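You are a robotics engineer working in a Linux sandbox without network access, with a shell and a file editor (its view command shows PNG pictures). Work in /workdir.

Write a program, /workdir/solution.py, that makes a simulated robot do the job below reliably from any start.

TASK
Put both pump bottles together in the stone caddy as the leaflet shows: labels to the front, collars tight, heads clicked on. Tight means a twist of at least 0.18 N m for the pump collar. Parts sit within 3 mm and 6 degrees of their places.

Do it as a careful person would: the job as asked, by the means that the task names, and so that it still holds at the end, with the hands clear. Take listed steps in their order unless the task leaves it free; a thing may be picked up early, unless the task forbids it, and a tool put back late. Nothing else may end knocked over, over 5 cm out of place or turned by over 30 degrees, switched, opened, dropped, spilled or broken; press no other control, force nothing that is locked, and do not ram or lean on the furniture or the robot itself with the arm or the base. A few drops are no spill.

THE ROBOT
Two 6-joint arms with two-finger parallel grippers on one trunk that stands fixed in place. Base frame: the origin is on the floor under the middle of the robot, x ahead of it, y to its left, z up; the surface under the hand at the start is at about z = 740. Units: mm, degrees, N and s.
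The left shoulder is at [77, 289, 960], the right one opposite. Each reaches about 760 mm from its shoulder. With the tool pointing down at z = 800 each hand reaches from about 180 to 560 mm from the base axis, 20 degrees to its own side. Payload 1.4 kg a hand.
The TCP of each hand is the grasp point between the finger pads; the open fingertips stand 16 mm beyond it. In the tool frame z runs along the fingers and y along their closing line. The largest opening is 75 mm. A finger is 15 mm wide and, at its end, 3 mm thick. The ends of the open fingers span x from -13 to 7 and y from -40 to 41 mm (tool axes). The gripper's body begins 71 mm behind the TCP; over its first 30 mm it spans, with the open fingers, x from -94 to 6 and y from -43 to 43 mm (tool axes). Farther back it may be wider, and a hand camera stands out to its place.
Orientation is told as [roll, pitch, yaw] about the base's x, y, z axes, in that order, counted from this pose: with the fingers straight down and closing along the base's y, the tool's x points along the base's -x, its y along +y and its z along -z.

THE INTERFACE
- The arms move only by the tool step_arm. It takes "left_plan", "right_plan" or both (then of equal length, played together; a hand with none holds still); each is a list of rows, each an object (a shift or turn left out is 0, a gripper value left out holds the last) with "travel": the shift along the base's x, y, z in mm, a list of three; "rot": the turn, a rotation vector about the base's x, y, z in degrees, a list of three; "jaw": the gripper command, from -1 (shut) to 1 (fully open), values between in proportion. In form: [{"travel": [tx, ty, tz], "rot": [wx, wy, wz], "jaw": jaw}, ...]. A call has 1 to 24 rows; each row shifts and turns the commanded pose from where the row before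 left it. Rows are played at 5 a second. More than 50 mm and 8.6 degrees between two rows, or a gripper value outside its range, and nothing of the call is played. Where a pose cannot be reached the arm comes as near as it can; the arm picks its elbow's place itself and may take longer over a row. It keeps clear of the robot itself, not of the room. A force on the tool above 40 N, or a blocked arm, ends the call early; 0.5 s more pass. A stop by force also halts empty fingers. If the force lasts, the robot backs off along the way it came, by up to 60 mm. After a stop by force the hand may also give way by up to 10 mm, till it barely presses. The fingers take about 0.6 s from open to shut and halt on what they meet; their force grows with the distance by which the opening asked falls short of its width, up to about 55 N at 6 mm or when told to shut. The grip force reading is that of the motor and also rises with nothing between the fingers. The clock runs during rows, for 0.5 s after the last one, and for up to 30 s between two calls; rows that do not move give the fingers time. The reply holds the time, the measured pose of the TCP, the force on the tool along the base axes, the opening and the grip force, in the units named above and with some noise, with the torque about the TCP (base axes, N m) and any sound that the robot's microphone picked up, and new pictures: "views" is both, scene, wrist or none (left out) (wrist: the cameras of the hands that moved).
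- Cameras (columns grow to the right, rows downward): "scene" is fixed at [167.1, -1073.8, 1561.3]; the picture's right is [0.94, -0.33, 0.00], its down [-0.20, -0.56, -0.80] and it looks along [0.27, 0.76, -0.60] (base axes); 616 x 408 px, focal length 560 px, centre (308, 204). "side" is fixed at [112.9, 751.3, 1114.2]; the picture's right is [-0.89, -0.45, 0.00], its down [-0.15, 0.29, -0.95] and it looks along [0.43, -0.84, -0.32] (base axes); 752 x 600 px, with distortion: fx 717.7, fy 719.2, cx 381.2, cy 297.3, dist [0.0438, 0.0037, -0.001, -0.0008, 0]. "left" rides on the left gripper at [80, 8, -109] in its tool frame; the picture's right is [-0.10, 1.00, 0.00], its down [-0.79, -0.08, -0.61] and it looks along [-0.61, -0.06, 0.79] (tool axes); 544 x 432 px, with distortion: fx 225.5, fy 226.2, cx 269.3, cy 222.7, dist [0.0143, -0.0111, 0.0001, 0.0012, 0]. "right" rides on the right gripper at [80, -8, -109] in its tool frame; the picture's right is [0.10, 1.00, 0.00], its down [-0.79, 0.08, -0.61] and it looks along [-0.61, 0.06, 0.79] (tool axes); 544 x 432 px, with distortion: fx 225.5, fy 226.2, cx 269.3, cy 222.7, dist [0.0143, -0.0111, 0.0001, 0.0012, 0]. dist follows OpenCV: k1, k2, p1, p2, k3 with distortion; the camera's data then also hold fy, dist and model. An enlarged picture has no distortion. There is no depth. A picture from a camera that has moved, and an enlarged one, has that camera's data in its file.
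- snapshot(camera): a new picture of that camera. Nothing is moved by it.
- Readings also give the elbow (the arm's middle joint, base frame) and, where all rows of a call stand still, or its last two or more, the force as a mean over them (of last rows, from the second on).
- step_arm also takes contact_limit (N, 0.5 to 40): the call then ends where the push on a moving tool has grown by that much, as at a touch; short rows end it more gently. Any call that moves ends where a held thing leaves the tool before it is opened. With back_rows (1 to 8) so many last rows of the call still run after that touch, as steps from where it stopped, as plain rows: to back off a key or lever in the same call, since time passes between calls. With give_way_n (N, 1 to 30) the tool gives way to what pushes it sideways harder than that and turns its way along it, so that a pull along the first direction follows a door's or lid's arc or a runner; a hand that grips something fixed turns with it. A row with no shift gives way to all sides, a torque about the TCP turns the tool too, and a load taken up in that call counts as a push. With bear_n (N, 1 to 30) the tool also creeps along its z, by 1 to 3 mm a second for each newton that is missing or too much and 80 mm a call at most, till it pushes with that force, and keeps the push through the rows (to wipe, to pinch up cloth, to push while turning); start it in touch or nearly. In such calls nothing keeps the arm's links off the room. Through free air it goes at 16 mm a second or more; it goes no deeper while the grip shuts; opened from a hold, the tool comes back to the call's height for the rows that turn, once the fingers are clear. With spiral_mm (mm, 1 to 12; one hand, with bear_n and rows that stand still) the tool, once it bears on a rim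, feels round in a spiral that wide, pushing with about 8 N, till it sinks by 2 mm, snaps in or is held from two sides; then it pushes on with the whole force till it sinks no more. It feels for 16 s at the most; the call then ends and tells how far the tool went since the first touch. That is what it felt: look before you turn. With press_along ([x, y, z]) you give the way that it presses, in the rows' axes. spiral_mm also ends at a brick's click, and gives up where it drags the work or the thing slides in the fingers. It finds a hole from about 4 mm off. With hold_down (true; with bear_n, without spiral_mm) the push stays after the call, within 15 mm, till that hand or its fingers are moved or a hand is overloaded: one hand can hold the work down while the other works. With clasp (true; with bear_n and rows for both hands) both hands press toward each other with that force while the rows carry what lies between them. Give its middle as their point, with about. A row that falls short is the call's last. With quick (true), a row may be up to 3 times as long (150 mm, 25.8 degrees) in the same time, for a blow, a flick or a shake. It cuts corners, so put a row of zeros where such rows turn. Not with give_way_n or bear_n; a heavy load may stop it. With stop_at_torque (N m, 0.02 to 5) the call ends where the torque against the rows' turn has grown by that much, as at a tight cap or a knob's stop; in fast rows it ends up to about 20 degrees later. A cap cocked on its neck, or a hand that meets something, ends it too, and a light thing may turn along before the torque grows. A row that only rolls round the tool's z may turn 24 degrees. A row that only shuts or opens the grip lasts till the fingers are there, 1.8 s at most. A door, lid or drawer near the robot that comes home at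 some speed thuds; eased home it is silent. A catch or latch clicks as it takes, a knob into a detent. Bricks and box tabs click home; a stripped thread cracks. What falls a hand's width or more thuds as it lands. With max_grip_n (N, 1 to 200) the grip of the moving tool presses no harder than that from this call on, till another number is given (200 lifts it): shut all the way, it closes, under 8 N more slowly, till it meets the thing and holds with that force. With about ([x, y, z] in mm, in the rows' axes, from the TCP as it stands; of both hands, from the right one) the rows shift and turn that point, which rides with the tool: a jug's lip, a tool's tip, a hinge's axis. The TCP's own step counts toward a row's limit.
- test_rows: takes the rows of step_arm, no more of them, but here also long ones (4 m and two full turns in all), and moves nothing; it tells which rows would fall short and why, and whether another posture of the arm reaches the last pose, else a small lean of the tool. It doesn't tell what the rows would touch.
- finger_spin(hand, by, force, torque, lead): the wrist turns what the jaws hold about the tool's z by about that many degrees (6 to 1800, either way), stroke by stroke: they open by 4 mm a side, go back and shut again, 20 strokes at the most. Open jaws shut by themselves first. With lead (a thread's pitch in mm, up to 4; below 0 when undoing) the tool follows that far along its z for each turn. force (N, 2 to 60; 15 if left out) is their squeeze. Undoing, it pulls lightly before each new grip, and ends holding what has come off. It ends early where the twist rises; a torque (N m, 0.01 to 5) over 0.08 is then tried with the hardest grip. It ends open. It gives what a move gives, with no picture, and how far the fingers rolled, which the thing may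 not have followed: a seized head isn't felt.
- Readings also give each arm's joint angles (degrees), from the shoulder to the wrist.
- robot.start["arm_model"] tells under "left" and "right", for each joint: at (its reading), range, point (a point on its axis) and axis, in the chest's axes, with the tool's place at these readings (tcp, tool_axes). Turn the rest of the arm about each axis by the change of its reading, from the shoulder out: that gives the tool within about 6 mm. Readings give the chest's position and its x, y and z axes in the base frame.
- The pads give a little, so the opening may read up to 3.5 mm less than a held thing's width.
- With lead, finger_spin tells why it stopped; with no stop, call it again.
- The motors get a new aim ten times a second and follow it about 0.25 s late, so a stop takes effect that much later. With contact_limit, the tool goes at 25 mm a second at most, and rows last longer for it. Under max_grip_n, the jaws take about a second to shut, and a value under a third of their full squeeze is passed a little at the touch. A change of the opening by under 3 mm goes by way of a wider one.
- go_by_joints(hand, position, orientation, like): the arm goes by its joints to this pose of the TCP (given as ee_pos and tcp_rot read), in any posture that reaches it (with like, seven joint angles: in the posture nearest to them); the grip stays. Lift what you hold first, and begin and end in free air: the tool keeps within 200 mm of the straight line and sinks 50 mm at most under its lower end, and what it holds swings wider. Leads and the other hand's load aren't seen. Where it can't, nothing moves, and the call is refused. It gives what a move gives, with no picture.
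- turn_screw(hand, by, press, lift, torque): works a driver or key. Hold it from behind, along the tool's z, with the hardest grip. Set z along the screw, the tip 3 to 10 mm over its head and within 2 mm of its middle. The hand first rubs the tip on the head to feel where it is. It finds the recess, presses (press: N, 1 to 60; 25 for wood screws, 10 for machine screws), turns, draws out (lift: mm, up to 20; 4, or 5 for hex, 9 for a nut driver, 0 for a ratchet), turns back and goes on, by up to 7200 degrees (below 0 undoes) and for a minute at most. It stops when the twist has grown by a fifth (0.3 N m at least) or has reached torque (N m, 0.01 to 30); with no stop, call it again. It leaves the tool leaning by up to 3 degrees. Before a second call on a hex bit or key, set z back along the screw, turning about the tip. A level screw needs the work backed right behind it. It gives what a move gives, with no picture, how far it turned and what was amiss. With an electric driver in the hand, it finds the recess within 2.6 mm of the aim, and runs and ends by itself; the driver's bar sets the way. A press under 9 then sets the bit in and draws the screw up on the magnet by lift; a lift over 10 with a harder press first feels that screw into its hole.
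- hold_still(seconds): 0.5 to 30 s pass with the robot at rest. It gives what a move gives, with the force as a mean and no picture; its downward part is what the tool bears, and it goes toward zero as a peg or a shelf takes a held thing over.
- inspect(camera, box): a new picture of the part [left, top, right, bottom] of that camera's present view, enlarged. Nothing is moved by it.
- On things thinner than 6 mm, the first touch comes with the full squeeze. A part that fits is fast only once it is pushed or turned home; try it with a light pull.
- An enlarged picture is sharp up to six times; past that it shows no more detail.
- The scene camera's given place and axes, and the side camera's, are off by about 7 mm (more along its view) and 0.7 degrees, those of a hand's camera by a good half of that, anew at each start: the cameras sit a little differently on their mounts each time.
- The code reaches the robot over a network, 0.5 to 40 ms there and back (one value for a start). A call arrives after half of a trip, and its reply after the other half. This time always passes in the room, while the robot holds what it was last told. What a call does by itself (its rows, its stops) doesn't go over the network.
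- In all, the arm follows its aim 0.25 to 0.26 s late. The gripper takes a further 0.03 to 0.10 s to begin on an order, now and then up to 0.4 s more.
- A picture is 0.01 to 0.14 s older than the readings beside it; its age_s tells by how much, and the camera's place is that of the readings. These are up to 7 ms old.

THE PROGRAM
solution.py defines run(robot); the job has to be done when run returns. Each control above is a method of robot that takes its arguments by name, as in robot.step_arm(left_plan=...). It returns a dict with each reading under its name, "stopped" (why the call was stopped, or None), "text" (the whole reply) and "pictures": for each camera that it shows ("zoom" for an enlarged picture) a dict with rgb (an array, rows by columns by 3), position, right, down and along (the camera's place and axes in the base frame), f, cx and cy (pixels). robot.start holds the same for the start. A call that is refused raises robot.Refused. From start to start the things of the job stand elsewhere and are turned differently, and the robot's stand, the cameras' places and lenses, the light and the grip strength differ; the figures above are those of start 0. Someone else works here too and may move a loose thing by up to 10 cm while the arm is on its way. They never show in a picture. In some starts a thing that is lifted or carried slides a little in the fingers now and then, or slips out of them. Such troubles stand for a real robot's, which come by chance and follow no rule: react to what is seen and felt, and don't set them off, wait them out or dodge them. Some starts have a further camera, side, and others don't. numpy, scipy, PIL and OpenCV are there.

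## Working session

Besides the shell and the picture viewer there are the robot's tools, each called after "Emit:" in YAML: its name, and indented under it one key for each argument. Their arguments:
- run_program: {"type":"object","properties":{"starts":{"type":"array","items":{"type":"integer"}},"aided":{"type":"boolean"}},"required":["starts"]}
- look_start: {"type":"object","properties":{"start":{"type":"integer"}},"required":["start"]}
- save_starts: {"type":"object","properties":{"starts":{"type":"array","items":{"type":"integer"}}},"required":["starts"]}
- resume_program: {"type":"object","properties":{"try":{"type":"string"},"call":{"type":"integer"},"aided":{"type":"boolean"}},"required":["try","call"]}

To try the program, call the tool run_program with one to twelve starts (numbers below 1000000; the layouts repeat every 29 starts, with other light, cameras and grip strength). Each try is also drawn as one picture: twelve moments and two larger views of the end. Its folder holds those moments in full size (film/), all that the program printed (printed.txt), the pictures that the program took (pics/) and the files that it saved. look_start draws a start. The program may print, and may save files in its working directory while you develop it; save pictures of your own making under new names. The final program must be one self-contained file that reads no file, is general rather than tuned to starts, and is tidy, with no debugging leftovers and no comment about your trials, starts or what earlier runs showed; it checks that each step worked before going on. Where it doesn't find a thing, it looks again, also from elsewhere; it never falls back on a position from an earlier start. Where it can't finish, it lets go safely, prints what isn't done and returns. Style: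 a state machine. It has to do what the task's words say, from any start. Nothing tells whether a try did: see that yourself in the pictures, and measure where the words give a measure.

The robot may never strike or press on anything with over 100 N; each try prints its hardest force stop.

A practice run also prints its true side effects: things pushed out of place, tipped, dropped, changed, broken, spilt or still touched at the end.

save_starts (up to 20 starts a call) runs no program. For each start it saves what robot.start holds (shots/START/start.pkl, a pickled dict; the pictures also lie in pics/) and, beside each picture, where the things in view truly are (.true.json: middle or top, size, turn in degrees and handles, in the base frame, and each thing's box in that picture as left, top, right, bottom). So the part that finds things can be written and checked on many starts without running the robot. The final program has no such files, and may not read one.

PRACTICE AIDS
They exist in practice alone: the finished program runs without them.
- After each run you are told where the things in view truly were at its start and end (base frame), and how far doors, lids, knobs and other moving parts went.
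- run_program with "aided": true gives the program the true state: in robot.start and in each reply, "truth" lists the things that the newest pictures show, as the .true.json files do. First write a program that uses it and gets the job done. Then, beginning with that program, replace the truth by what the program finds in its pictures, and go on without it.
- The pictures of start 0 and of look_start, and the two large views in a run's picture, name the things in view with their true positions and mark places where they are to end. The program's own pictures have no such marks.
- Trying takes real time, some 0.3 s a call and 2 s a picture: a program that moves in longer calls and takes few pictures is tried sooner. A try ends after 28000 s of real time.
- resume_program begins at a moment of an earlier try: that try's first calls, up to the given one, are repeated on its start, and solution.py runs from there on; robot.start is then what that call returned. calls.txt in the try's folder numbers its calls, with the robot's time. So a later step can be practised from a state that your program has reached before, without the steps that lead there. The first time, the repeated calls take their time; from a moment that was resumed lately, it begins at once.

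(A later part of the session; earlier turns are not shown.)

```bash
cd /workdir; cat src/60_find.py; sed -n 1,202p src/70_job.py
```

```text
# ---------------------------------------------------------------------------- searching

WORK_AREA = np.array([[245.0, -740.0], [900.0, 450.0]])
CELLS = box(range(260, 800, 20), range(-700, 441, 20), [TABLE + 12])
LEAFLET_PLACES = box(range(560, 900, 6), range(-420, 320, 6), [TABLE])
LEAFLET_ATTITUDES = spin(Z, np.arange(-112, -67, 2.0)) @ spin(X, -30)

# The tone of each kind, and the range of its lightness against the table.
LOOKS = {
    "caddy": ("grey", -1.5, -0.25), "stand": ("warm", -2, 0.2), "amber": ("warm", -2, 0.2), "green": ("green", -2.5, 0),
    "barrel": ("grey", -0.35, 1), "spring": ("grey", -0.9, -0.1), "piston": ("blue", -2, 0.2),
    "collar": ("grey", -3, -0.7), "head": ("grey", -3, -0.7),
}
Guess = namedtuple("Guess", "value kind placed toppled")
UNSURE = -0.15  # the evidence of a pixel that tells nothing, between -1 for bare table and 1 for the right tone
OVERHANG = 24  # the pixels by which a thing may jut out of a picture


def patch(xs, ys, zs):
    """A grid of points, half a millimetre apart, on a face."""
    axes = [np.arange(low, high + 0.1, 0.5) for low, high in (xs, ys, zs)]
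    return np.stack(np.meshgrid(*axes, indexing="ij"), -1).squeeze()


# Where a thing is lettered, the normal of that face, and the turns after which its outline is the same.
Lettering = namedtuple("Lettering", "points normal turns")
LETTERING = {"caddy": Lettering(patch((-80, 80), (-41, -33), (31, 31)), UP, (0, 180)),
             **dict.fromkeys(BOTTLES, Lettering(patch((-12, 12), (-25, -25), (46, 71)), (0, -1, 0), (0, 90, 180, 270)))}


def all_fronts(thing):
    return list(LETTERING[thing.kind].turns) if thing.kind in LETTERING else [0]


class Finder:
    """Finds things by their colour against the table, and tells them apart by their outline.

    Unseen is, for each cell of the table, the chance that a thing there has been overlooked.
    """

    def __init__(self, eyes):
        self.eyes, self.rig, self.scene, self.belief = eyes, eyes.rig, eyes.scene, eyes.belief
        self.leaflet = self.scene.enlist("leaflet")
        self.leaflet_votes = np.zeros((len(LEAFLET_ATTITUDES), len(LEAFLET_PLACES)))
        self.unseen = np.ones(len(CELLS))

    def likeliest(self, lost):
        """Where to look next: a free cell that is little seen, near the other things or where one was lost."""
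        def nearness(things):
            return np.max([np.exp(-(norm((CELLS - thing.middle)[:, :2], axis=1) / 170) ** 4) for thing in things], 0)

        across, behind, _ = apply(inv(self.leaflet.pose), CELLS).T
        free = self.scene.distances(np.c_[CELLS, np.full(len(CELLS), 10)], self.scene.obstacles()) > 0
        odds = nearness(self.scene.known()) + (4 * nearness(lost) if lost else 0)
        odds *= self.unseen * free * ((behind < 0) | (abs(across) > 230))
        neighbours = norm(CELLS[:, None] - CELLS, axis=2) < 45
        best = np.argmax(odds * (neighbours @ odds))
        self.unseen[neighbours[best]] /= 2
        return CELLS[best]

    def scan(self, wide):
        """Checks the known things in a wide picture, and looks closely at whatever else is on the table."""
        camera = wide.camera
        ground = wide.on_level(np.indices(wide.smooth.shape[:2]).T.swapaxes(0, 1)[..., ::-1], TABLE + 10)
        scales = wide.f / apply(inv(camera.pose), ground)[..., 2].clip(40)
        area = ((ground[..., :2] > WORK_AREA[0]) & (ground[..., :2] < WORK_AREA[1])).all(-1)
        table = area & ~self.cover(wide, self.scene.known())
        if table.sum() < 2000:
            return
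        cells = wide.project(CELLS)
        self.unseen *= 1 - wide.showing(table * np.minimum(scales, 0.8)).sample(cells[None])[0] * wide.holds(cells, 15)
        tones, light = wide.tones(table)
        coloured = np.any(list(tones.values()), axis=0)
        tones["grey"] |= ~coloured & (morph(light, cv2.MORPH_BLACKHAT, 20 * np.median(scales[table])) > 0.2)
        for tone in ("warm", "green", "blue"):
            rim = morph(tones[tone], cv2.MORPH_DILATE, 7) & tones["grey"]
            tones[tone], tones["grey"] = tones[tone] | rim, tones["grey"] & ~rim
        bare = area & ~morph(coloured | tones["grey"], cv2.MORPH_DILATE, 3) & (light > -0.5)
        unchecked = [thing for thing in self.scene.known(*LOOKS) if thing.parent is None]
        for _ in range(30):
            for thing in [thing for thing in unchecked if self.eyes.doubt(camera, thing) < 5]:
                unchecked.remove(thing)
                self.check(wide, tones, thing)
            cover = self.cover(wide, [thing for thing in self.scene.known() if thing not in unchecked])
            blobs = [(size, tone, blob) for tone, mask in tones.items()
                     for size, blob in self.blobs(mask & area, bare, cover, scales)]
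            if not blobs:
                break
            _, tone, blob = max(blobs, key=lambda each: each[0])
            blob = blob if tone == "grey" else self.completed(wide, blob, tones[tone])
            picture = self.rig.picture(camera, ground[blob], 18)
            guesses = self.guesses(picture, wide, tone, blob, bare & table, cover & ~blob)[:2] if picture else []
            if not any(self.adopt(picture, guess, unchecked) or self.find_propped(camera, guess) for guess in guesses):
                area &= ~blob
        for thing in unchecked:
            if self.eyes.doubt(camera, thing) < thing.shape.radius / 5:
                self.check(wide, tones, thing)
        self.scene.anchor()

    def completed(self, wide, blob, mask):
        """The patch with as much more of the mask as joins it in front of the leaflet or the caddy."""
        backdrop = wide.silhouette(self.leaflet.shape, self.leaflet.pose, 12)
        for caddy in self.scene.known("caddy"):
            backdrop |= wide.silhouette(caddy.shape, caddy.pose, 6)
        backdrop &= ~self.cover(wide, self.scene.known("stand", "piston", *BOTTLES))
        labels = cv2.connectedComponents((blob | (mask & backdrop)).astype(np.uint8))[1]
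        return labels == labels[blob][0]

    def cover(self, picture, things):
        """The part of the picture that the arms and these things fill."""
        mask = np.zeros(picture.smooth.shape[:2], np.uint8)
        for thing in things:
            mask |= picture.silhouette(thing.shape, thing.pose, 4 + 3 * thing.shape.rough)
        for arm in self.scene.arms:
            own = picture.camera is arm.camera
            for shape, placed in arm.outlines():
                mask |= picture.silhouette(shape, placed, 3 if own else 15)
            for *centre, radius in [] if own else place_balls(inv(picture.camera.pose), arm.balls(arm.joints, arm.gap)):
                if centre[2] > 60:
                    cv2.circle(mask, picture.pixels(np.array(centre)).astype(int).tolist(),
                               int((radius + 10) * picture.f / centre[2]), 1, -1)
        return mask > 0

    @staticmethod
    def blobs(mask, table, cover, scales):
        """The patches of the mask that have the bulk of a thing and table around them, with their area."""
        _, labels = cv2.connectedComponents(morph(mask & ~cover, cv2.MORPH_CLOSE, 3).astype(np.uint8))
        sizes = np.bincount(labels.ravel(), (scales ** -2.0).ravel())
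        thick = cv2.distanceTransform((labels > 0).astype(np.uint8), cv2.DIST_L2, 3) > np.maximum(4.5 * scales, 1.5)
        for label in np.unique(labels[thick]):
            blob = labels == label
            around = morph(blob, cv2.MORPH_DILATE, 9) & ~morph(blob, cv2.MORPH_DILATE, 5)
            shown = around & ~cover
            if sizes[label] < 45000 and (shown & table).sum() > 0.15 * around.sum() + 0.35 * shown.sum():
                yield sizes[label], blob

    def guesses(self, picture, wide, tone, blob, bare, cover):
        """What the patch may be and how it would lie, the best guess first."""
        middle = np.argwhere(blob).mean(0)[::-1]
        scale = picture.scale_at(wide.on_level(middle, TABLE + 20))
        factor = min(1.0, 1 / scale)
        small = picture.reduced(factor)
        near, bare, cover = (small.adopt(wide, mask) for mask in (blob, bare, cover))
        if not bare.any():
            return []
        tones, light = small.tones(bare)
        unsure = cover | np.any([mask for name, mask in tones.items() if name != tone], axis=0)
        found, level = [], self.scene.level_under(wide.on_level(middle, TABLE + 55))
        for kind, (own_tone, darkest, lightest) in LOOKS.items():
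            shape = SHAPES[kind]
            if own_tone != tone:
                continue
            mask = picture.coils(scale).reduced(factor).smooth > 0.5 if kind == "spring" else tones[tone]
            mask = morph(mask, cv2.MORPH_CLOSE, 4)
            evidence = np.where(unsure | (mask & ~morph(near, cv2.MORPH_DILATE, 16)), UNSURE, 2.0 * mask - 1)
            options = []
            for down in RESTS[kind] if self.scene.lost(kind) else RESTS[kind][:1]:
                toppled = down is not RESTS[kind][0]
                for turn in range(0, 360, 10):
                    attitude = spin(Z, turn) @ pose(swing(down, -UP))
                    placed = resting(kind, attitude, np.zeros(2), level if toppled else TABLE)
                    value, placed = self.match(small, evidence, shape, placed, wide, middle)
                    options.append(Guess(value * (0.97 if toppled else 1), kind, placed, toppled))
            best = max(options, key=lambda guess: guess.value)
            inside = small.silhouette(shape, best.placed)
            shown = inside & ~unsure
            filled = best.value > 0.4 * inside.sum() and mask[shown].sum() > 0.65 * shown.sum()
            if filled and darkest < np.median(light[shown]) < lightest:
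                found.append(best)
        return sorted(found, key=lambda guess: -guess.value)

    @staticmethod
    def match(picture, evidence, shape, placed, wide, pixel):
        """Slides a shape at its height, from the ray through a pixel of the wide picture, to the most evidence."""
        height = apply(placed, shape.middle)[2]
        middle = wide.on_level(pixel, height)
        inside = picture.silhouette(shape, shift(*middle[:2]) @ placed)
        outside = morph(inside, cv2.MORPH_DILATE, 7)
        left, top, width, high = cv2.boundingRect(outside.astype(np.uint8))
        if not width:
            return 0.0, shift(*middle[:2]) @ placed
        template = (1.5 * inside - 0.5 * outside)[top:top + high, left:left + width]
        padded = np.pad(evidence.astype(np.float32), OVERHANG, constant_values=UNSURE)
        _, value, _, corner = cv2.minMaxLoc(cv2.matchTemplate(padded, template.astype(np.float32), cv2.TM_CCORR))
        pixel = picture.project(middle) + corner - (left, top) - OVERHANG
        return value, shift(*picture.on_level(pixel, height)[:2]) @ placed

    def adopt(self, picture, guess, unchecked):
        """Takes a guess for true if its edges bear it out: as a known thing seen anew, a lost one, or a new one."""
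        camera, shape = picture.camera, SHAPES[guess.kind]
        middle = apply(guess.placed, shape.middle)
        carry = carried(inv(shift(*middle)) @ guess.placed)
        slack = math.sqrt(np.trace(self.belief.spread(None, camera)[3:, 3:]) + ROCKING.get(guess.kind, 0) ** 2)
        spread = carry @ variances((2, 2, 2, slack, slack, 5)) @ carry.T
        along = carry[:, :3] @ (middle - camera.pose[:3, 3]) * (0.01 + 0.015 * slack)
        placed = inv(camera.pose) @ guess.placed
        fit = Fit(picture, shape, placed, spread + np.outer(along, along),
                  self.scene.occlusion(camera, guess.kind, middle, unchecked)).best()
        if fit.match < 0.65 or fit.share < 0.45:
            return False
        twins = [thing for thing in unchecked if thing.kind == guess.kind
                 and norm(thing.middle - middle) < 10 + 4 * self.eyes.doubt(camera, thing)]
        if (twins or guess.toppled) and fit.match < shape.clear:
            return False
        thing = min(twins or self.scene.lost(guess.kind) or [self.scene.enlist(guess.kind)],
                    key=lambda each: norm(each.middle - middle))
        placed = placed @ screw(fit.step)
        if twins:
            unchecked.remove(thing)
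            turn = heading((inv(camera.pose @ placed) @ thing.pose)[:3, X])
            placed = placed @ spin(Z, turn)
        else:
            turn = rotvec(camera.pose @ placed @ inv(guess.placed))[2]
            thing.lay(shift(*middle) @ spin(Z, turn) @ shift(*-middle) @ guess.placed, 40, 8)
            thing.trust, thing.fronts = 0, all_fronts(thing)
        self.belief.expect(camera, thing, placed, (1.5, 1.5, 0.03 * norm(placed[:3, 3]), 90, 90, 90),
                           pose(swing(UP, inv(placed)[:3, 3] - shape.middle), shape.middle))
        thing.trust = min(thing.trust + 1, FULL_TRUST)
        if self.eyes.sight(picture, thing):
            self.read_front(picture, thing)
        if fit.match < shape.clear:
            thing.stir(0.08 * shape.radius, 3)
        return True

    def find_propped(self, camera, guess):
        """Seeks a long thing that is lost in all attitudes near that of the guess, as it may lean on something."""
        lost = self.scene.lost(guess.kind)
        if not (lost and guess.kind in self.scene.missing() and guess.kind in BOTTLES + ("barrel", "piston")):
            return False
        thing, middle = lost[0], apply(guess.placed, lost[0].shape.middle)
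        picture = self.rig.picture(camera, apply(guess.placed, thing.shape.points), 25)

        def match(turn):
            thing.put(None, pose(rot(turn), middle) @ shift(*-middle) @ guess.placed, np.full(6, 10))
            fit = self.eyes.trial(picture, thing)
            return fit.match * (fit.share > 0.5)

        if picture and match(max(box(*[(-25, 0, 25)] * 3), key=match)) > 0.82 and self.eyes.sight(picture, thing):
            thing.trust, thing.fronts = 1, all_fronts(thing)
        return thing.trust > 0

    def check(self, wide, tones, thing):
        """Looks closely at a thing unless it is well known and its colour still shows where it should."""
        shown = wide.silhouette(thing.shape, thing.pose) & ~self.cover(wide, set(self.scene.known()) - {thing})
        if shown.sum() < 25:
            return
        if thing.trust >= FULL_TRUST and thing.is_read and tones[LOOKS[thing.kind][0]][shown].mean() > 0.5:
            return
        picture = self.eyes.close_up(wide.camera, [thing], 0.4)
        seen = picture and self.eyes.sight(picture, thing)
        if seen:
            thing.trust = min(thing.trust + 1, FULL_TRUST)
            self.read_front(picture, thing)
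        elif seen is False:
            thing.trust -= 1 if tones[LOOKS[thing.kind][0]][shown].mean() > 0.15 else FULL_TRUST

    def read_front(self, picture, thing):
        """Narrows down which side of the thing is lettered, and turns its frame to match."""
        for turn in list(thing.fronts):
            if thing.is_read:
                break
            lettered = self.is_lettered(picture, thing, turn)
            if lettered:
                thing.fronts = [turn]
            elif lettered is False:
                thing.fronts.remove(turn)
        if thing.is_read:
            thing.turn_frame(thing.fronts.pop())
            thing.fronts = [0]

    def is_misread(self, cameras, bottle):
        """Whether new pictures show a label on another side of the bottle, or its front blank."""
        pictures = filter(None, (self.eyes.close_up(camera, [bottle]) for camera in cameras))
        seen = {(turn == 0, self.is_lettered(picture, bottle, turn))
                for picture in pictures for turn in LETTERING[bottle.kind].turns}
        return (True, True) not in seen and ((True, False) in seen or (False, True) in seen)

    def is_lettered(self, picture, thing, turn):
        """True if the side at this turn shows pale strokes, False if it shows bare tinted glass, else None."""
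        lettering = LETTERING[thing.kind]
        placed = inv(picture.camera.pose) @ thing.pose @ spin(Z, turn)
        local = apply(placed, lettering.points)
        pixels, few = picture.pixels(local), local[::8, ::8].reshape(-1, 3)
        hidden = self.scene.occlusion(picture.camera, thing.kind, thing.middle, [thing])
        if angle(-few.mean(0), placed[:3, :3] @ lettering.normal) > 75 or picture.scale_at(thing.middle) < 1.2 \
                or not picture.holds(pixels).all() or hidden(few).mean() > 0.1:
            return None
        logs = np.log(picture.sample(pixels) + BLACK_LEVEL)
        tint = np.ptp(logs, axis=2)
        strokes = ((morph(logs.min(2), cv2.MORPH_TOPHAT, 11) > 0.15) & (tint < 0.7)).mean()
        if strokes < 0.03 and np.median(tint) > 0.25 and thing.kind in BOTTLES:
            return False
        return True if strokes > 0.16 else None

    def place_leaflet(self, wide):
        """Votes for the places where the leaflet's outline would have edges on it and print within."""
        steps = np.linspace(0.03, 0.97, 16)
        sides = [(np.c_[420 * steps - 210, 0 * steps, 0 * steps + z], (0, 0, way)) for z, way in ((9, -1), (307, 1))]
        sides += [(np.c_[0 * steps + 210 * way, 0 * steps, 307 * steps], (way, 0, 0)) for way in (-1, 1)]
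        inner, outer = (np.vstack([points + step * np.array(way) for points, way in sides]) for step in (-7, 7))
        face = box(range(-180, 181, 45), [0], range(40, 281, 40))
        light = np.log(wide.smooth[..., 2] + BLACK_LEVEL)
        printed = cv2.blur((morph(light, cv2.MORPH_BLACKHAT, 7) > 0.15).astype(np.float32), (15, 15))
        shown = 1 - self.cover(wide, self.scene.known(*LOOKS)).astype(np.float32)
        layers = wide.showing(cv2.merge([morph(light, cv2.MORPH_CLOSE, 3), np.minimum(10 * printed, 1), shown]))
        for attitude, votes in zip(LEAFLET_ATTITUDES, self.leaflet_votes):
            pixels = [wide.project(LEAFLET_PLACES[:, None] + apply(attitude, each)) for each in (inner, outer, face)]
            within, without, sheet = (layers.sample(each) * wide.holds(each)[..., None] for each in pixels)
            step = (within - without)[..., 0]
            edges = np.clip(np.maximum(step, -0.3 * step) / 0.15, 0, 1) * within[..., 2] * without[..., 2]
            votes += (edges.mean(1) * (sheet[..., 1] * sheet[..., 2]).mean(1)) ** 2
        turn, place = np.unravel_index(self.leaflet_votes.argmax(), self.leaflet_votes.shape)
        self.leaflet.local, self.leaflet.trust = shift(*LEAFLET_PLACES[place]) @ LEAFLET_ATTITUDES[turn], FULL_TRUST


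# ---------------------------------------------------------------------------- the job

STAND_WEIGHT, STAND_PACE = 5.0, 0.3
THREAD_PITCH, THREAD_TURN, TIGHT_HEIGHT, TIGHT_TORQUE = 2.0, 1100.0, 96.0, 0.3
SURVEY_POSTURES = np.array([(-22.0, -25, 100, 84, 0, 0), (-12, 5, 70, 82, 0, 0)])
PATIENCE, SEARCHES = 40, 10


class Job:
    """The state machine. Each state is a method that returns the next one; a setback leads to recover.

    The stacks hold what is in place in each pocket, from the bottle up, and side names the one that is worked on.
    Fast are the collars found tight and the heads found clicked on and facing front. Patience runs out over the
    attempts since the last step forward.
    """

    def __init__(self, robot):
        self.robot, self.scene = robot, Scene(robot.start)
        self.rig = Rig(robot, self.scene)
        self.eyes = Eyes(self.rig, self.scene)
        self.finder, self.planner = Finder(self.eyes), Planner(self.scene)
        self.stacks, self.fast, self.clicked = {side: [] for side in BOTTLES}, set(), set()
        self.views = list(itertools.product(self.scene.arms, SURVEY_POSTURES))
        self.arm, self.side, self.move, self.part = self.scene.arms[0], BOTTLES[0], None, None
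        self.patience, self.searches, self.sought = PATIENCE, 0, None

    def run(self):
        state = self.begin
        while state:
            try:
                state = state()
            except (Setback, self.robot.Refused) as setback:
                print(f"Setback in {state.__name__}: {setback}.")
                self.patience -= 1
                self.planner.unrest += 0.5
                state = self.recover if self.patience > 0 else self.finish

    # ---- helpers

    @property
    def stack(self):
        return self.stacks[self.side]

    @property
    def socket(self):
        return self.stack[0] if self.stack else self.scene.pockets[self.side]

    @property
    def front(self):
        """The heading in the socket that counts as the front: midway between those of the bottle and the caddy."""
        return -heading(self.socket.local[:3, X]) / 2

    @property
    def cameras(self):
        return [self.arm.camera] + self.scene.fixed_cameras

    def awaited(self, side):
        """The kind of part that comes next on this side."""
        return (side, *PUMP_PARTS, None)[len(self.stacks[side])]

    def host(self, thing):
        """What the part goes into or onto."""
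        return [self.scene.pockets[self.side].parent, *self.stack][FITTINGS[thing.kind].host]

    def height(self, thing):
        return (inv(self.socket.pose) @ thing.pose)[2, 3]

    def askew(self, head):
        return abs(heading(head.local[:3, X]) - self.front)

    def advance(self):
        self.patience, self.planner.unrest = PATIENCE, 0.0

    def go(self, arm, joints, gap=None):
        self.arm = arm
        pace = 1.0 if not arm.held else STAND_PACE if arm.held.kind == "stand" else 0.7
        self.rig.drive(arm, self.planner.route(arm, joints, gap or arm.gap), pace, gap)

    def travel(self, arm, joints, gap=None):
        """Takes the other arm out of the way, and this one to the posture."""
        other = self.scene.other(arm)
        if abs(other.joints - other.rest).max() > 3:
            self.go(other, other.rest)
        self.go(arm, joints, gap)

    def lift(self):
        """Straight up, and with a part in the hand so far that it is out of any bottle below."""
        thing = self.arm.held
        height = SKIM + 5 if thing and thing.kind == "stand" else HOVER
        for pocket in self.scene.pockets.values() if thing and thing.kind in FITTINGS else ():
            x, y, z = apply(inv(pocket.pose) @ self.arm.tool.pose, PAD)
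            if math.hypot(x, y) < 40:
                height = max(HOVER / 2, FITTINGS[thing.kind].clear + self.move.hold.height + 18 - z)
        self.rig.rise(self.arm, height)

    def release(self):
        """Lets go, and takes the fingers off the thing."""
        arm, hold = self.arm, self.move.hold
        self.rig.open(arm, hold.width + 0.85 * hold.room)
        self.part, arm.held = arm.held, None
        self.part.attach(None)
        self.rig.rise(arm, HOVER + 30 * (self.part.kind == "collar"))

    def sees(self, thing):
        """Whether the hand's camera sees the thing in its place; if it cannot tell, it looks from nearby."""
        arm, posture = self.arm, self.arm.joints
        seen = self.eyes.seek(arm, thing)
        if seen is None:
            self.go(arm, self.planner.peek(arm, thing.middle))
            seen = self.eyes.seek(arm, thing)
            if seen:
                self.go(arm, posture)
        return seen

    def lose(self, thing, reason):
        """Forgets a thing that is not where it should be."""
        for arm in self.scene.arms:
            arm.held = None if arm.held is thing else arm.held
        for stack in self.stacks.values():
            stack[:] = [part for part in stack if part is not thing]
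        thing.attach(None)
        thing.trust, self.finder.unseen[:] = 0, 1
        return Setback(f"the {thing.kind} {reason}")

    # ---- looking round

    def begin(self):
        """Clears the view of the fixed cameras, and finds what they show."""
        for arm in self.scene.arms:
            self.eyes.find_fingers(arm, Picture(arm.camera, self.robot.start["pictures"][arm.name]))
            self.rig.drive(arm, [arm.rest])
        pictures = [self.rig.picture(camera) for camera in self.scene.fixed_cameras]
        for picture in pictures:
            self.finder.place_leaflet(picture)
        for picture in pictures:
            self.finder.scan(picture)
        return self.survey

    def survey(self):
        """Looks down at one more part of the table."""
        arm, posture = self.views.pop(0)
        self.travel(arm, posture * (SIDE[arm.name], 1, 1, 1, 1, 1))
        picture = self.rig.picture(arm.camera)
        self.finder.scan(picture)
        self.finder.place_leaflet(picture)
        return self.take_stock

    def take_stock(self):
        """Goes on looking till the whole kit is found, or what is missing has been sought for long enough."""
        if self.views:
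            return self.survey
        self.patience -= 1
        if self.patience <= 0:
            return self.finish
        if self.scene.missing() != self.sought:
            self.sought, self.searches = self.scene.missing(), 0
        if (self.sought and self.searches < SEARCHES) or "caddy" in self.sought or self.scene.unread():
            return self.search
        if not self.planner.table:
            places = np.array([thing.middle[:2] for thing in self.scene.known(*LOOKS) if thing.trust > 1])
            self.planner.table = places.min(0) - (0, 60), places.max(0)
        return self.choose

    def search(self):
        """Looks from a new place: at a face that may be lettered, or for a thing that is missing."""
        self.searches += 1
        if self.searches % 5 == 4:
            return self.peer
        unread = next(iter(self.scene.unread()), None)
        if unread:
            lettering, placed = LETTERING[unread.kind], unread.pose @ spin(Z, self.planner.random.choice(unread.fronts))
            target, normal = apply(placed, lettering.points.mean((0, 1))), placed[:3, :3] @ lettering.normal
        else:
            target, normal = self.finder.likeliest(self.scene.lost(*self.sought)), UP
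        self.travel(*self.planner.viewpoint(target, normal), FULL_GAP)
        self.finder.scan(self.rig.picture(self.arm.camera))
        return self.take_stock

    def peer(self):
        """Looks whether a missing part has got into a place that awaits it.

        A spring cannot be seen there; one that was lost right over it counts as inside till the piston tells.
        """
        for side in BOTTLES:
            self.side, kind = side, self.awaited(side)
            over = any(norm((thing.middle - self.socket.pose[:3, 3])[:2]) < 20 for thing in self.scene.lost(kind))
            if kind in self.sought and (kind != "spring" or (over and self.searches > 5)):
                self.part = self.scene.enlist(kind)
                self.part.local = self.socket.pose
                self.look_at_socket(kind)
                if self.is_in_socket(self.part):
                    self.part.trust = FULL_TRUST
                    return self.confirm
                self.part.attach(None)
        return self.take_stock

    def look_at_socket(self, kind):
        target = apply(self.socket.pose, [0, 0, FITTINGS[kind].release + BLOCKS[kind][-1].top])
        self.travel(*self.planner.viewpoint(target), FULL_GAP)

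    # ---- deciding
```

```bash
cd /workdir; grep -n -i "spring" runs/052_start4049/log.txt | grep -v KNOWN | cut -c1-200 | head -70; ls runs/052_start4049 runs/052_start4049/pics | head -120
```

```text
43:[18 t3 c9]   blob scene grey [459. -97.] 70 [('spring', 453, 0)]
44:[18 t3 c9]   fit 15 scene spring m0.78 s1.00 x1 step [ 0.3  4.4  4.2 -0.1 -0.1  3.9] scale 2.4
45:[18 t3 c9]        spring at [458.8 -96.5 753. ] tilt 0.0 yaw 16.1
46:[19 t3 c10]   blob side grey [ 615. -123.] 3036 [('caddy', 10398, 0), ('collar', 1474, 0), ('spring', 374, 0)]
72:[31 t3 c11]   fit 28 side spring m0.81 s0.69 x2 step [-0.1 -9.1 -2.4  0.2  0.1 -4.1] scale 2.7
73:[31 t3 c11]        spring at [ 461.6 -100.4  753.1] tilt 0.0 yaw 12.1
85:[40 t16 c14]   fit 31 left spring m0.71 s0.71 x1 step [-0.4 -0.3 -0.3  0.   0.2  0.9] scale 2.1
118:[63 t27 c21]   fit 41 left spring m0.77 s1.00 x1 step [-1.2  1.8  2.8 -0.3  0.  -2.4] scale 2.7
119:[63 t27 c21]        spring at [ 464.9 -102.5  753.1] tilt 0.0 yaw 10.0
runs/052_start4049:
calls.txt
film
film.png
log.txt
ov
pics
printed.txt
solution.py

runs/052_start4049/pics:
000_left.json
000_left.png
000_right.json
000_right.png
000_scene.json
000_scene.png
000_side.json
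000_side.png
003_scene.json
003_scene.png
004_side.json
004_side.png
005_zoom.json
005_zoom.png
006_zoom.json
006_zoom.png
007_zoom.json
007_zoom.png
009_zoom.json
009_zoom.png
010_zoom.json
010_zoom.png
011_zoom.json
011_zoom.png
012_zoom.json
012_zoom.png
013_zoom.json
013_zoom.png
014_zoom.json
014_zoom.png
015_zoom.json
015_zoom.png
016_zoom.json
016_zoom.png
017_zoom.json
017_zoom.png
018_zoom.json
018_zoom.png
019_zoom.json
019_zoom.png
020_zoom.json
020_zoom.png
021_zoom.json
021_zoom.png
022_zoom.json
022_zoom.png
023_zoom.json
023_zoom.png
024_zoom.json
024_zoom.png
025_zoom.json
025_zoom.png
026_zoom.json
026_zoom.png
027_zoom.json
027_zoom.png
028_zoom.json
028_zoom.png
030_zoom.json
030_zoom.png
031_zoom.json
031_zoom.png
032_zoom.json
032_zoom.png
033_zoom.json
033_zoom.png
035_left.json
035_left.png
036_zoom.json
036_zoom.png
037_zoom.json
037_zoom.png
038_zoom.json
038_zoom.png
039_zoom.json
039_zoom.png
040_zoom.json
040_zoom.png
041_zoom.json
041_zoom.png
042_zoom.json
042_zoom.png
043_zoom.json
043_zoom.png
044_zoom.json
044_zoom.png
046_zoom.json
046_zoom.png
047_zoom.json
047_zoom.png
048_zoom.json
048_zoom.png
049_zoom.json
049_zoom.png
050_zoom.json
050_zoom.png
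051_zoom.json
051_zoom.png
052_zoom.json
052_zoom.png
053_zoom.json
053_zoom.png
054_zoom.json
054_zoom.png
055_zoom.json
055_zoom.png
056_zoom.json
056_zoom.png
057_zoom.json
```

```bash
cd /workdir; sed -n '100,330p' runs/052_start4049/log.txt | grep -v -E "^\S+ \S+ \S+ +[a-z]+ at \[" | grep -v KNOWN | cut -c1-130 | head -190
```

```text
[48 t16 c15]   fit 39 left piston m0.99 s1.00 x0 step [ 0.9 -2.1 -1.3 -0.   0.  -0.3] scale 1.7
[49 t16 c15]   blob left grey [506. 256.] 5677 []
[50 t16 c16]   blob left grey [634. 145.] 154 []
[51 t16 c16]   blob left grey [ 367. -225.] 184 []
[52 t16 c16]   blob left grey [704.  16.] 54 []
[53 t16 c17]   blob left grey [ 454. -167.] 61 []
[54 t16 c17]   blob left grey [ 421. -215.] 61 []
[55 t16 c17]   blob left grey [ 795. -208.] 27 []
[56 t16 c18]   blob left grey [769. -67.] 24 []
[57 t16 c18]   blob left grey [362. -82.] 33 []
[58 t16 c18]   blob left grey [428. 207.] 42 []
[59 t16 c18]   blob left grey [ 362. -132.] 22 []
[59 t16 c21] == survey
[60 t27 c21]     left 5 rows [148.5  -0.6  25.1]  -> [ 369.2  233.1 1105.8] F [-0.5  0.3  1.1] T [-0.03, 0.06, -0.05] gap 75.0 0.0
[62 t27 c21]   fit 40 left barrel m0.76 s1.00 x0 step [-0.6  0.8  0.3 -0.   0.2  0.1] scale 2.3
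[63 t27 c21]   fit 41 left spring m0.77 s1.00 x1 step [-1.2  1.8  2.8 -0.3  0.  -2.4] scale 2.7
[64 t27 c22]   blob left grey [ 629. -724.] 311 []
[64 t27 c24] == survey
[65 t32 c24]     left 6 rows [-135.3   97.2 -103.7]  -> [ 233.8  330.  1002.3] F [2.1 0.1 1. ] T [0.05, 0.01, 0.05] gap 75.0 0.1  
[66 t34 c24]     right 6 rows [-12.9  96.4  77.9]  -> [ 222.3 -233.1 1080.1] F [-0.6  0.2 -1.6] T [0.03, 0.0, 0.06] gap 75.2 0.0  
[68 t34 c25]   blob right grey [554. -31.] 1875 [('caddy', 11264, 0)]
[68 t34 c25]   fit 42 right caddy m0.00 s0.26 x0 step [  6.  -10.4  -8.8  -1.3   2.7   2.5] scale 2.1
[69 t34 c25]   blob right warm [ 716. -273.] 1524 [('stand', 11666, 0), ('amber', 6608, 0)]
[69 t34 c25]   fit 43 right stand m1.00 s0.84 x1 step [ 1.5  0.  -0.2  0.4 -0.2  0.2] scale 2.1
[70 t34 c25]   blob right grey [ 845. -742.] 317 [('head', 1376, 0), ('collar', 1068, 0)]
[70 t34 c28] == survey
[71 t39 c28]     right 5 rows [148.5   0.   25.6]  -> [ 369.2 -234.  1104.1] F [1.4 0.1 2.2] T [-0.03, 0.05, 0.04] gap 75.2 0.1  r
[73 t39 c28]   blob right green [709. 318.] 819 [('green', 8574, 0)]
[73 t39 c28]   fit 44 right green m0.82 s1.00 x0 step [-1.2 -0.4 -0.5 -0.4 -0.1  0. ] scale 2.1
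[74 t39 c29]   blob right grey [ 758. -741.] 211 []
[74 t39 c31] == search
[75 t45 c31]     right 10 rows [ 223.9  162.3 -235.2]  -> [593.9 -72.2 871.4] F [1.7 0.7 0.8] T [-0.02, 0.03, -0.01] gap 75.2 0.1 
[77 t45 c32]   blob right grey [608. -12.] 25087 [('caddy', 20861, 0)]
[77 t45 c32]   fit 45 right caddy m1.00 s0.72 x2 step [-0.9  1.6  4.1  0.3 -0.   0.6] scale 1.9
[77 t45 c32] == search
[78 t49 c32]     right 13 rows [-359.2 -258.9  131.6]  -> [ 236.  -332.1 1001.3] F [-2.1 -0.2 -0.9] T [0.05, -0.04, 0.03] gap 75.2
[79 t52 c32]     left 12 rows [ 322.2 -296.2  -92.4]  -> [556.3  34.  910.7] F [-5.2  3.  -0.6] T [-0.01, 0.04, -0.07] gap 75.0 0.
[81 t52 c32]   blob left grey [594. -35.] 20976 [('caddy', 18859, 0)]
[81 t52 c32]   fit 46 left caddy m1.00 s0.67 x4 step [-1.5  1.1  2.3 -0.2  0.9  0.3] scale 1.9
[81 t52 c32] == search
[82 t54 c33]     left 6 rows [43.4 34.4 -9.7]  -> [601.8  68.6 900.3] F [-4.6  1.2  0.4] T [0.04, -0.05, -0.05] gap 75.0 0.1  left
[83 t54 c33] == search
[83 t54 c33] == peer
[83 t54 c33] == search
[84 t55 c33]     left 4 rows [-54.9 -45.6   8.2]  -> [546.   23.7 907. ] F [ 5.3 -2.7  0.3] T [-0.03, 0.02, -0.01] gap 75.0 0.1  l
[85 t55 c33] == search
[86 t58 c33]     left 12 rows [-311.2  307.6   94.2]  -> [ 234.   332.5 1003. ] F [3.2 1.  1.5] T [0.0, -0.07, 0.03] gap 75.0 0.1 
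[87 t62 c33]     right 16 rows [ 303.3  349.3 -119.4]  -> [538.3  19.5 884.3] F [-4.2 -6.6  0. ] T [0.06, 0.02, 0.05] gap 75.2 0.0
[89 t62 c33]   fit 47 right caddy m0.85 s0.33 x1 step [-2.2  0.3  0.2  0.2  0.4  0.2] scale 1.9
[89 t62 c33] == search
[90 t64 c33]     right 4 rows [ 38.6 -15.   -5.6]  -> [575.9   2.9 875.7] F [ 1.   1.  -1.6] T [-0.03, -0.02, -0.05] gap 75.2 0.1 
[91 t64 c33] == search
[92 t68 c33]     right 15 rows [-341.9 -334.1  125.4]  -> [ 235.4 -331.3 1003.3] F [ 0.5  0.3 -1.1] T [-0.05, -0.03, 0.03] gap 75.
[93 t70 c33]     left 11 rows [ 270.8 -295.   -59.3]  -> [504.4  37.3 941.6] F [-5.5  0.8 -1.5] T [0.03, -0.01, 0.01] gap 75.0 0.0
[94 t70 c33] == search
[94 t70 c33] == peer
[94 t70 c33] == search
[95 t73 c33]     left 11 rows [-270.2  294.    59.6]  -> [ 237.6  330.2 1003.1] F [3.1 1.5 2.2] T [-0.05, 0.0, -0.03] gap 75.0 0.1
[96 t77 c33]     right 18 rows [233.  333.1 -75.8]  -> [465.4   3.9 925.7] F [-3.  -5.  -0.6] T [0.01, 0.04, -0.02] gap 75.2 0.1  
[98 t77 c34]   fit 48 right caddy m0.86 s0.10 x8 step [ 4.5  4.8  3.8 -0.1 -1.   0.5] scale 2.4
[99 t77 c34]   blob right grey [310. -52.] 9597 [('caddy', 10486, 0)]
[100 t77 c34]   blob right grey [ 362. -163.] 2200 [('barrel', 1290, 83)]
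[101 t77 c34]   blob right grey [363.  97.] 240 []
[101 t77 c34] == search
[102 t84 c34]     right 24 rows [  15.8 -113.   -25. ]  -> [ 482.5 -111.8  900.1] F [ 6.2  0.7 -0.3] T [-0.03, 0.06, -0.01] gap 75
[103 t85 c34]     right 4 rows [ 21.5 -25.6  18.3]  -> [ 503.9 -135.9  919.1] F [-4.1 -0.5 -0.7] T [-0.09, -0.05, -0.02] gap 75.2 
[105 t85 c35]   blob right grey [321. -99.] 15811 [('caddy', 11197, 0), ('collar', 1920, 0), ('head', 1708, 0)]
[106 t85 c35]   blob right grey [ 360. -245.] 655 []
[107 t85 c35]   blob right green [664. 217.] 207 []
[107 t85 c35] == search
[108 t88 c35]     right 7 rows [45.  96.2 44.5]  -> [547.2 -40.  964.9] F [-1.1  0.1 -0.9] T [0.04, -0.02, -0.02] gap 75.2 0.1  ri
[109 t88 c35] == search
[110 t90 c35]     right 4 rows [-19.3 -27.   -7. ]  -> [529.6 -68.3 957.6] F [-7.6 -1.1 -1.8] T [-0.05, -0.03, 0.0] gap 75.2 0.0  
[112 t90 c36]   blob right grey [329. -41.] 12716 [('caddy', 11176, 0), ('collar', 2167, 0), ('head', 1944, 0)]
[113 t90 c36]   blob right grey [ 353. -578.] 1225 []
[114 t90 c36]   blob right grey [ 362. -171.] 1363 []
[114 t90 c36] == search
[114 t90 c36] == peer
[114 t90 c36] == search
[115 t93 c36]     right 11 rows [-294.5 -263.5   44.8]  -> [ 236.8 -330.1 1000.8] F [2.  1.  1.5] T [-0.02, -0.05, -0.07] gap 75.2
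[116 t96 c36]     left 13 rows [ 349.9 -313.7 -124.5]  -> [583.3  16.5 879. ] F [-7.9  2.5 -0.5] T [-0.01, -0.04, -0.05] gap 75.0 
[117 t96 c36] == search
[118 t99 c37]     left 13 rows [-350.1  314.1  123.7]  -> [236.4 331.  999. ] F [ 1.6 -1.7  1.1] T [-0.02, -0.01, 0.01] gap 75.0 0
[119 t103 c37]     right 16 rows [364.1 281.  -85.9]  -> [600.1 -50.4 915.2] F [7.9 4.3 0.8] T [-0.08, 0.03, -0.06] gap 75.2 0.1  
[120 t103 c37] == search
[121 t107 c37]     right 16 rows [-365.1 -280.9   86.7]  -> [ 236.4 -329.4 1002. ] F [ 1.  -0.7  0.9] T [0.02, 0.0, 0.03] gap 75.2
[122 t111 c37]     left 17 rows [ 296.7 -376.3  -69. ]  -> [530.  -48.  932.8] F [ 4.8 -7.3  0.1] T [0.01, 0.05, 0.02] gap 75.0 0.
[124 t111 c37]   blob left warm [769.  56.] 1696 [('amber', 3495, 0)]
[124 t111 c37]   fit 49 left amber m0.97 s0.80 x4 step [-1.  -4.8  3.6  0.  -0.7  0.5] scale 3.5
[125 t111 c37]   blob left grey [357. -43.] 2650 [('head', 1986, 0), ('collar', 1717, 0)]
[125 t111 c37] == search
[126 t114 c37]     left 6 rows [-60.9  43.7  59.7]  -> [471.2  -1.5 991.8] F [-4.7  6.  -2.5] T [-0.01, -0.09, -0.03] gap 75.0 0.1
[128 t114 c38]   blob left grey [313.  57.] 12891 [('caddy', 12888, 0), ('collar', 1975, 0), ('head', 1794, 0)]
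[129 t114 c38]   blob left grey [353. -61.] 1455 [('barrel', 1629, 83)]
[130 t114 c38]   blob left grey [363. 160.] 254 []
[130 t114 c38] == search
[130 t114 c38] == peer
[130 t114 c38] == search
[131 t118 c38]     left 15 rows [-236.   333.1   10.3]  -> [ 236.1  330.7 1001.3] F [ 1.2  0.9 -0.1] T [0.01, -0.03, -0.03] gap 75
[132 t122 c38]     right 17 rows [313.4 282.7 -52.3]  -> [547.5 -49.4 951.1] F [-7.3 -3.2 -2.5] T [-0.04, -0.01, -0.1] gap 75.2 0.
[134 t122 c38]   fit 50 right caddy m0.00 s0.19 x0 step [ 1.7 -0.5 -3.2  0.4 -0.   0.6] scale 2.4
[135 t122 c39]   blob right grey [354. -70.] 1744 []
[136 t122 c39]   blob right grey [439. 328.] 275 [('head', 1243, 0), ('collar', 823, 0)]
[136 t122 c39]   fit 51 right head m0.99 s1.00 x1 step [-0.1 -0.2  0.7 -0.3  0.1 -0.3] scale 2.5
[137 t122 c39]   blob right grey [440. 286.] 19 []
[137 t122 c39] == search
[138 t127 c39]     right 17 rows [-313.5 -282.5   51.9]  -> [ 234.1 -329.3 1004.2] F [2.  0.7 2.3] T [0.01, -0.02, 0.01] gap 75.2 
[139 t130 c39]     left 12 rows [ 297.9 -314.3  -74.7]  -> [531.6  15.9 926.5] F [-5.9  2.5 -0.9] T [0.04, 0.03, -0.05] gap 75.0 0
[141 t130 c39]   blob left grey [340.   9.] 11137 [('collar', 2149, 0), ('head', 1991, 0)]
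[141 t130 c39] == search
[142 t133 c40]     left 12 rows [-297.8  314.6   75.3]  -> [ 236.3  329.9 1004.1] F [1.6 0.4 1.6] T [-0.02, 0.01, -0.01] gap 75.0 
[143 t136 c40]     right 10 rows [281.2 215.4 -39.6]  -> [ 513.5 -114.3  961.3] F [-8.3 -1.3 -1.3] T [-0.07, 0.01, 0.03] gap 75.2 
[145 t136 c40]   blob right grey [307. -66.] 15991 [('collar', 2033, 0)]
[146 t136 c40]   blob right grey [ 364. -233.] 1287 [('barrel', 1448, 83)]
[147 t136 c40]   blob right grey [365.  32.] 1270 [('barrel', 646, 83)]
[147 t136 c40] == search
[148 t139 c40]     right 10 rows [-280.1 -216.2   39.6]  -> [ 235.5 -329.4 1003.4] F [ 1.7 -0.7  0.3] T [0.03, -0.04, -0.01] gap 7
[149 t143 c40]     left 15 rows [ 320.5 -348.5  -81.4]  -> [555.7 -17.1 922.2] F [-3.8  5.7 -1.3] T [-0.09, -0.03, -0.03] gap 75.0
[150 t143 c41] == search
[150 t143 c41] == peer
[150 t143 c41] == search
[151 t146 c41]     left 15 rows [-321.1  348.5   80.4]  -> [ 233.2  330.8 1002.5] F [ 2.1 -0.2  0.6] T [0.05, -0.02, 0.0] gap 75.0
[152 t150 c41]     right 16 rows [ 348.1  272.2 -149. ]  -> [582.1 -58.4 854. ] F [-3.3 -2.8  1.4] T [0.02, 0.07, 0.02] gap 75.2 0
[154 t150 c41]   fit 52 right caddy m0.94 s0.67 x4 step [ 3.2 -1.1  1.3  0.   0.1  0.2] scale 2.3
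[155 t150 c41]   blob right grey [689. 216.] 39 []
[155 t150 c41] == search
[156 t154 c41]     right 16 rows [-348.  -272.6  148.4]  -> [ 235.5 -333.1 1003.8] F [-0.8  0.4 -0.4] T [-0.04, 0.0, 0.03] gap 75.
[157 t158 c41]     left 15 rows [ 305.  -384.4  -34.7]  -> [539.9 -53.8 969.8] F [ 2.9 -4.4  1. ] T [0.04, 0.02, 0.0] gap 75.0 0.1
[158 t158 c41] == search
[159 t162 c41]     left 17 rows [-11.7  93.4 -28.1]  -> [528.   39.3 938.8] F [-4.4  2.4 -2.4] T [0.03, -0.08, 0.01] gap 75.0 0.2 
[160 t162 c41] == search
[161 t164 c41]     left 6 rows [-11.    3.7   7.1]  -> [516.3  43.6 946.2] F [-6.6  1.3 -1. ] T [0.02, -0.04, 0.0] gap 75.0 0.0  l
[163 t164 c42]   blob left grey [362. 152.] 1900 [('barrel', 1251, 83)]
[164 t164 c42]   blob left grey [366. -53.] 290 []
[164 t164 c42] == search
[164 t164 c42] == peer
[164 t164 c42] == search
[165 t167 c42]     left 11 rows [-281.9  287.4   55.6]  -> [ 235.4  330.4 1000.4] F [ 2.5 -1.2  1.8] T [0.01, -0.04, 0.04] gap 75.
[166 t170 c42]     right 12 rows [ 328.9  254.7 -139.8]  -> [562.8 -77.4 863. ] F [-5.8 -1.8 -0.1] T [-0.06, 0.04, 0.03] gap 75.2 
[167 t170 c42] == search
[168 t173 c42]     right 12 rows [-328.8 -253.7  139.2]  -> [ 236.  -328.9 1004.1] F [-0.7 -0.1 -0.4] T [0.04, -0.03, 0.01] gap 75
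[169 t176 c42]     left 12 rows [ 337.1 -310.7  -84.1]  -> [572.8  19.9 919.7] F [-8.4  2.1 -0.7] T [0.04, -0.02, 0.0] gap 75.0 0.
[170 t176 c42] == search
[171 t179 c42]     left 12 rows [-337.7  310.9   83.9]  -> [ 234.3  329.1 1001.2] F [1.3 1.1 2. ] T [-0.03, 0.05, -0.02] gap 75.0 
[172 t182 c42]     right 16 rows [277.  309.9 -63.3]  -> [512.2 -19.1 939.1] F [-2.8 -3.9 -0.2] T [0.02, 0.05, -0.04] gap 75.2 0.1
[174 t182 c42]   fit 53 right caddy m1.00 s0.67 x2 step [ 2.3 -0.6 -1.1  0.  -0.1  0.2] scale 2.0
[175 t182 c42]   blob right grey [350. -42.] 3949 [('collar', 1952, 0), ('head', 1847, 0)]
[175 t182 c43] == search
[176 t188 c43]     right 24 rows [ 59.3 -36.7 -45.3]  -> [571.7 -56.6 894.3] F [4.8 0.9 1.3] T [-0.11, 0.01, 0.0] gap 75.2 0.0  ri
[177 t189 c43]     right 1 rows [ 4.  -2.8  1.2]  -> [574.8 -59.  893. ] F [3.7 0.5 0.5] T [-0.05, 0.0, 0.03] gap 75.2 0.1  right 
[179 t189 c43]   blob right grey [376. -20.] 1664 [('head', 1187, 0), ('collar', 747, 0)]
[179 t189 c43] == search
[179 t189 c43] == peer
[179 t189 c43] == search
[180 t192 c43]     right 12 rows [-340.6 -271.7  107.8]  -> [ 234.6 -331.1 1001.2] F [0.5 0.3 1.9] T [-0.02, 0.05, -0.07] gap 75.2
[181 t196 c43]     left 15 rows [ 324.9 -304.4  -88.4]  -> [559.4  25.1 914.9] F [-7.1  4.2 -1.3] T [-0.04, -0.02, -0.05] gap 75.0
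[183 t196 c43]   blob left grey [368.  55.] 374 []
[183 t196 c43] == search
[184 t200 c43]     left 15 rows [-324.7  305.4   88.2]  -> [ 235.2  332.4 1001.2] F [ 2.3 -1.2  1.6] T [0.03, 0.02, 0.02] gap 75.0
[185 t202 c43]     right 10 rows [294.7 228.3 -70. ]  -> [ 528.6 -103.6  932.8] F [-6.1 -1.1 -0.6] T [-0.01, 0.01, 0.01] gap 75.2 
[187 t202 c44]   blob right grey [368. -60.] 3703 [('head', 1607, 0), ('collar', 1125, 0)]
[188 t202 c44]   blob right grey [ 368. -194.] 1691 [('barrel', 1032, 83)]
[189 t202 c44]   blob right grey [ 369. -472.] 399 []
[189 t202 c44] == search
[190 t206 c44]     right 9 rows [ 35.9  30.5 -28.6]  -> [564.7 -71.7 904.6] F [8.4 1.5 0.3] T [0.07, 0.1, 0.03] gap 75.2 0.2  righ
[192 t206 c44]   blob right grey [579. 233.] 104 []
[193 t206 c45]   blob right grey [692. 224.] 37 []
[193 t206 c45] == search
[194 t209 c45]     right 12 rows [-330.1 -258.6   98.2]  -> [ 236.5 -329.4 1000.5] F [0.5 0.3 1. ] T [0.02, -0.03, 0.01] gap 75.2 
[195 t213 c45]     left 16 rows [ 255.6 -366.7  -99. ]  -> [488.2 -33.9 902.1] F [-4.3  6.9  0.3] T [-0.02, 0.04, -0.01] gap 75.0 
[197 t213 c45]   blob left grey [345.   6.] 6789 [('collar', 1992, 0), ('head', 1797, 0)]
[198 t213 c45]   blob left grey [366. -64.] 200 []
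[198 t213 c45] == search
[198 t213 c45] == peer
[198 t213 c45] == finish
[199 t217 c45]     left 16 rows [-254.9  365.5   99.7]  -> [ 236.   329.7 1002.3] F [-1.7  0.1 -2.8] T [0.05, -0.04, -0.03] gap 75
[200 t218 c45]     right 1 rows [-0.7 -0.6  0.7]  -> [ 235.3 -330.5 1001.1] F [-0.3  0.1 -2. ] T [0.02, -0.03, -0.03] gap 75.2 0.1
```

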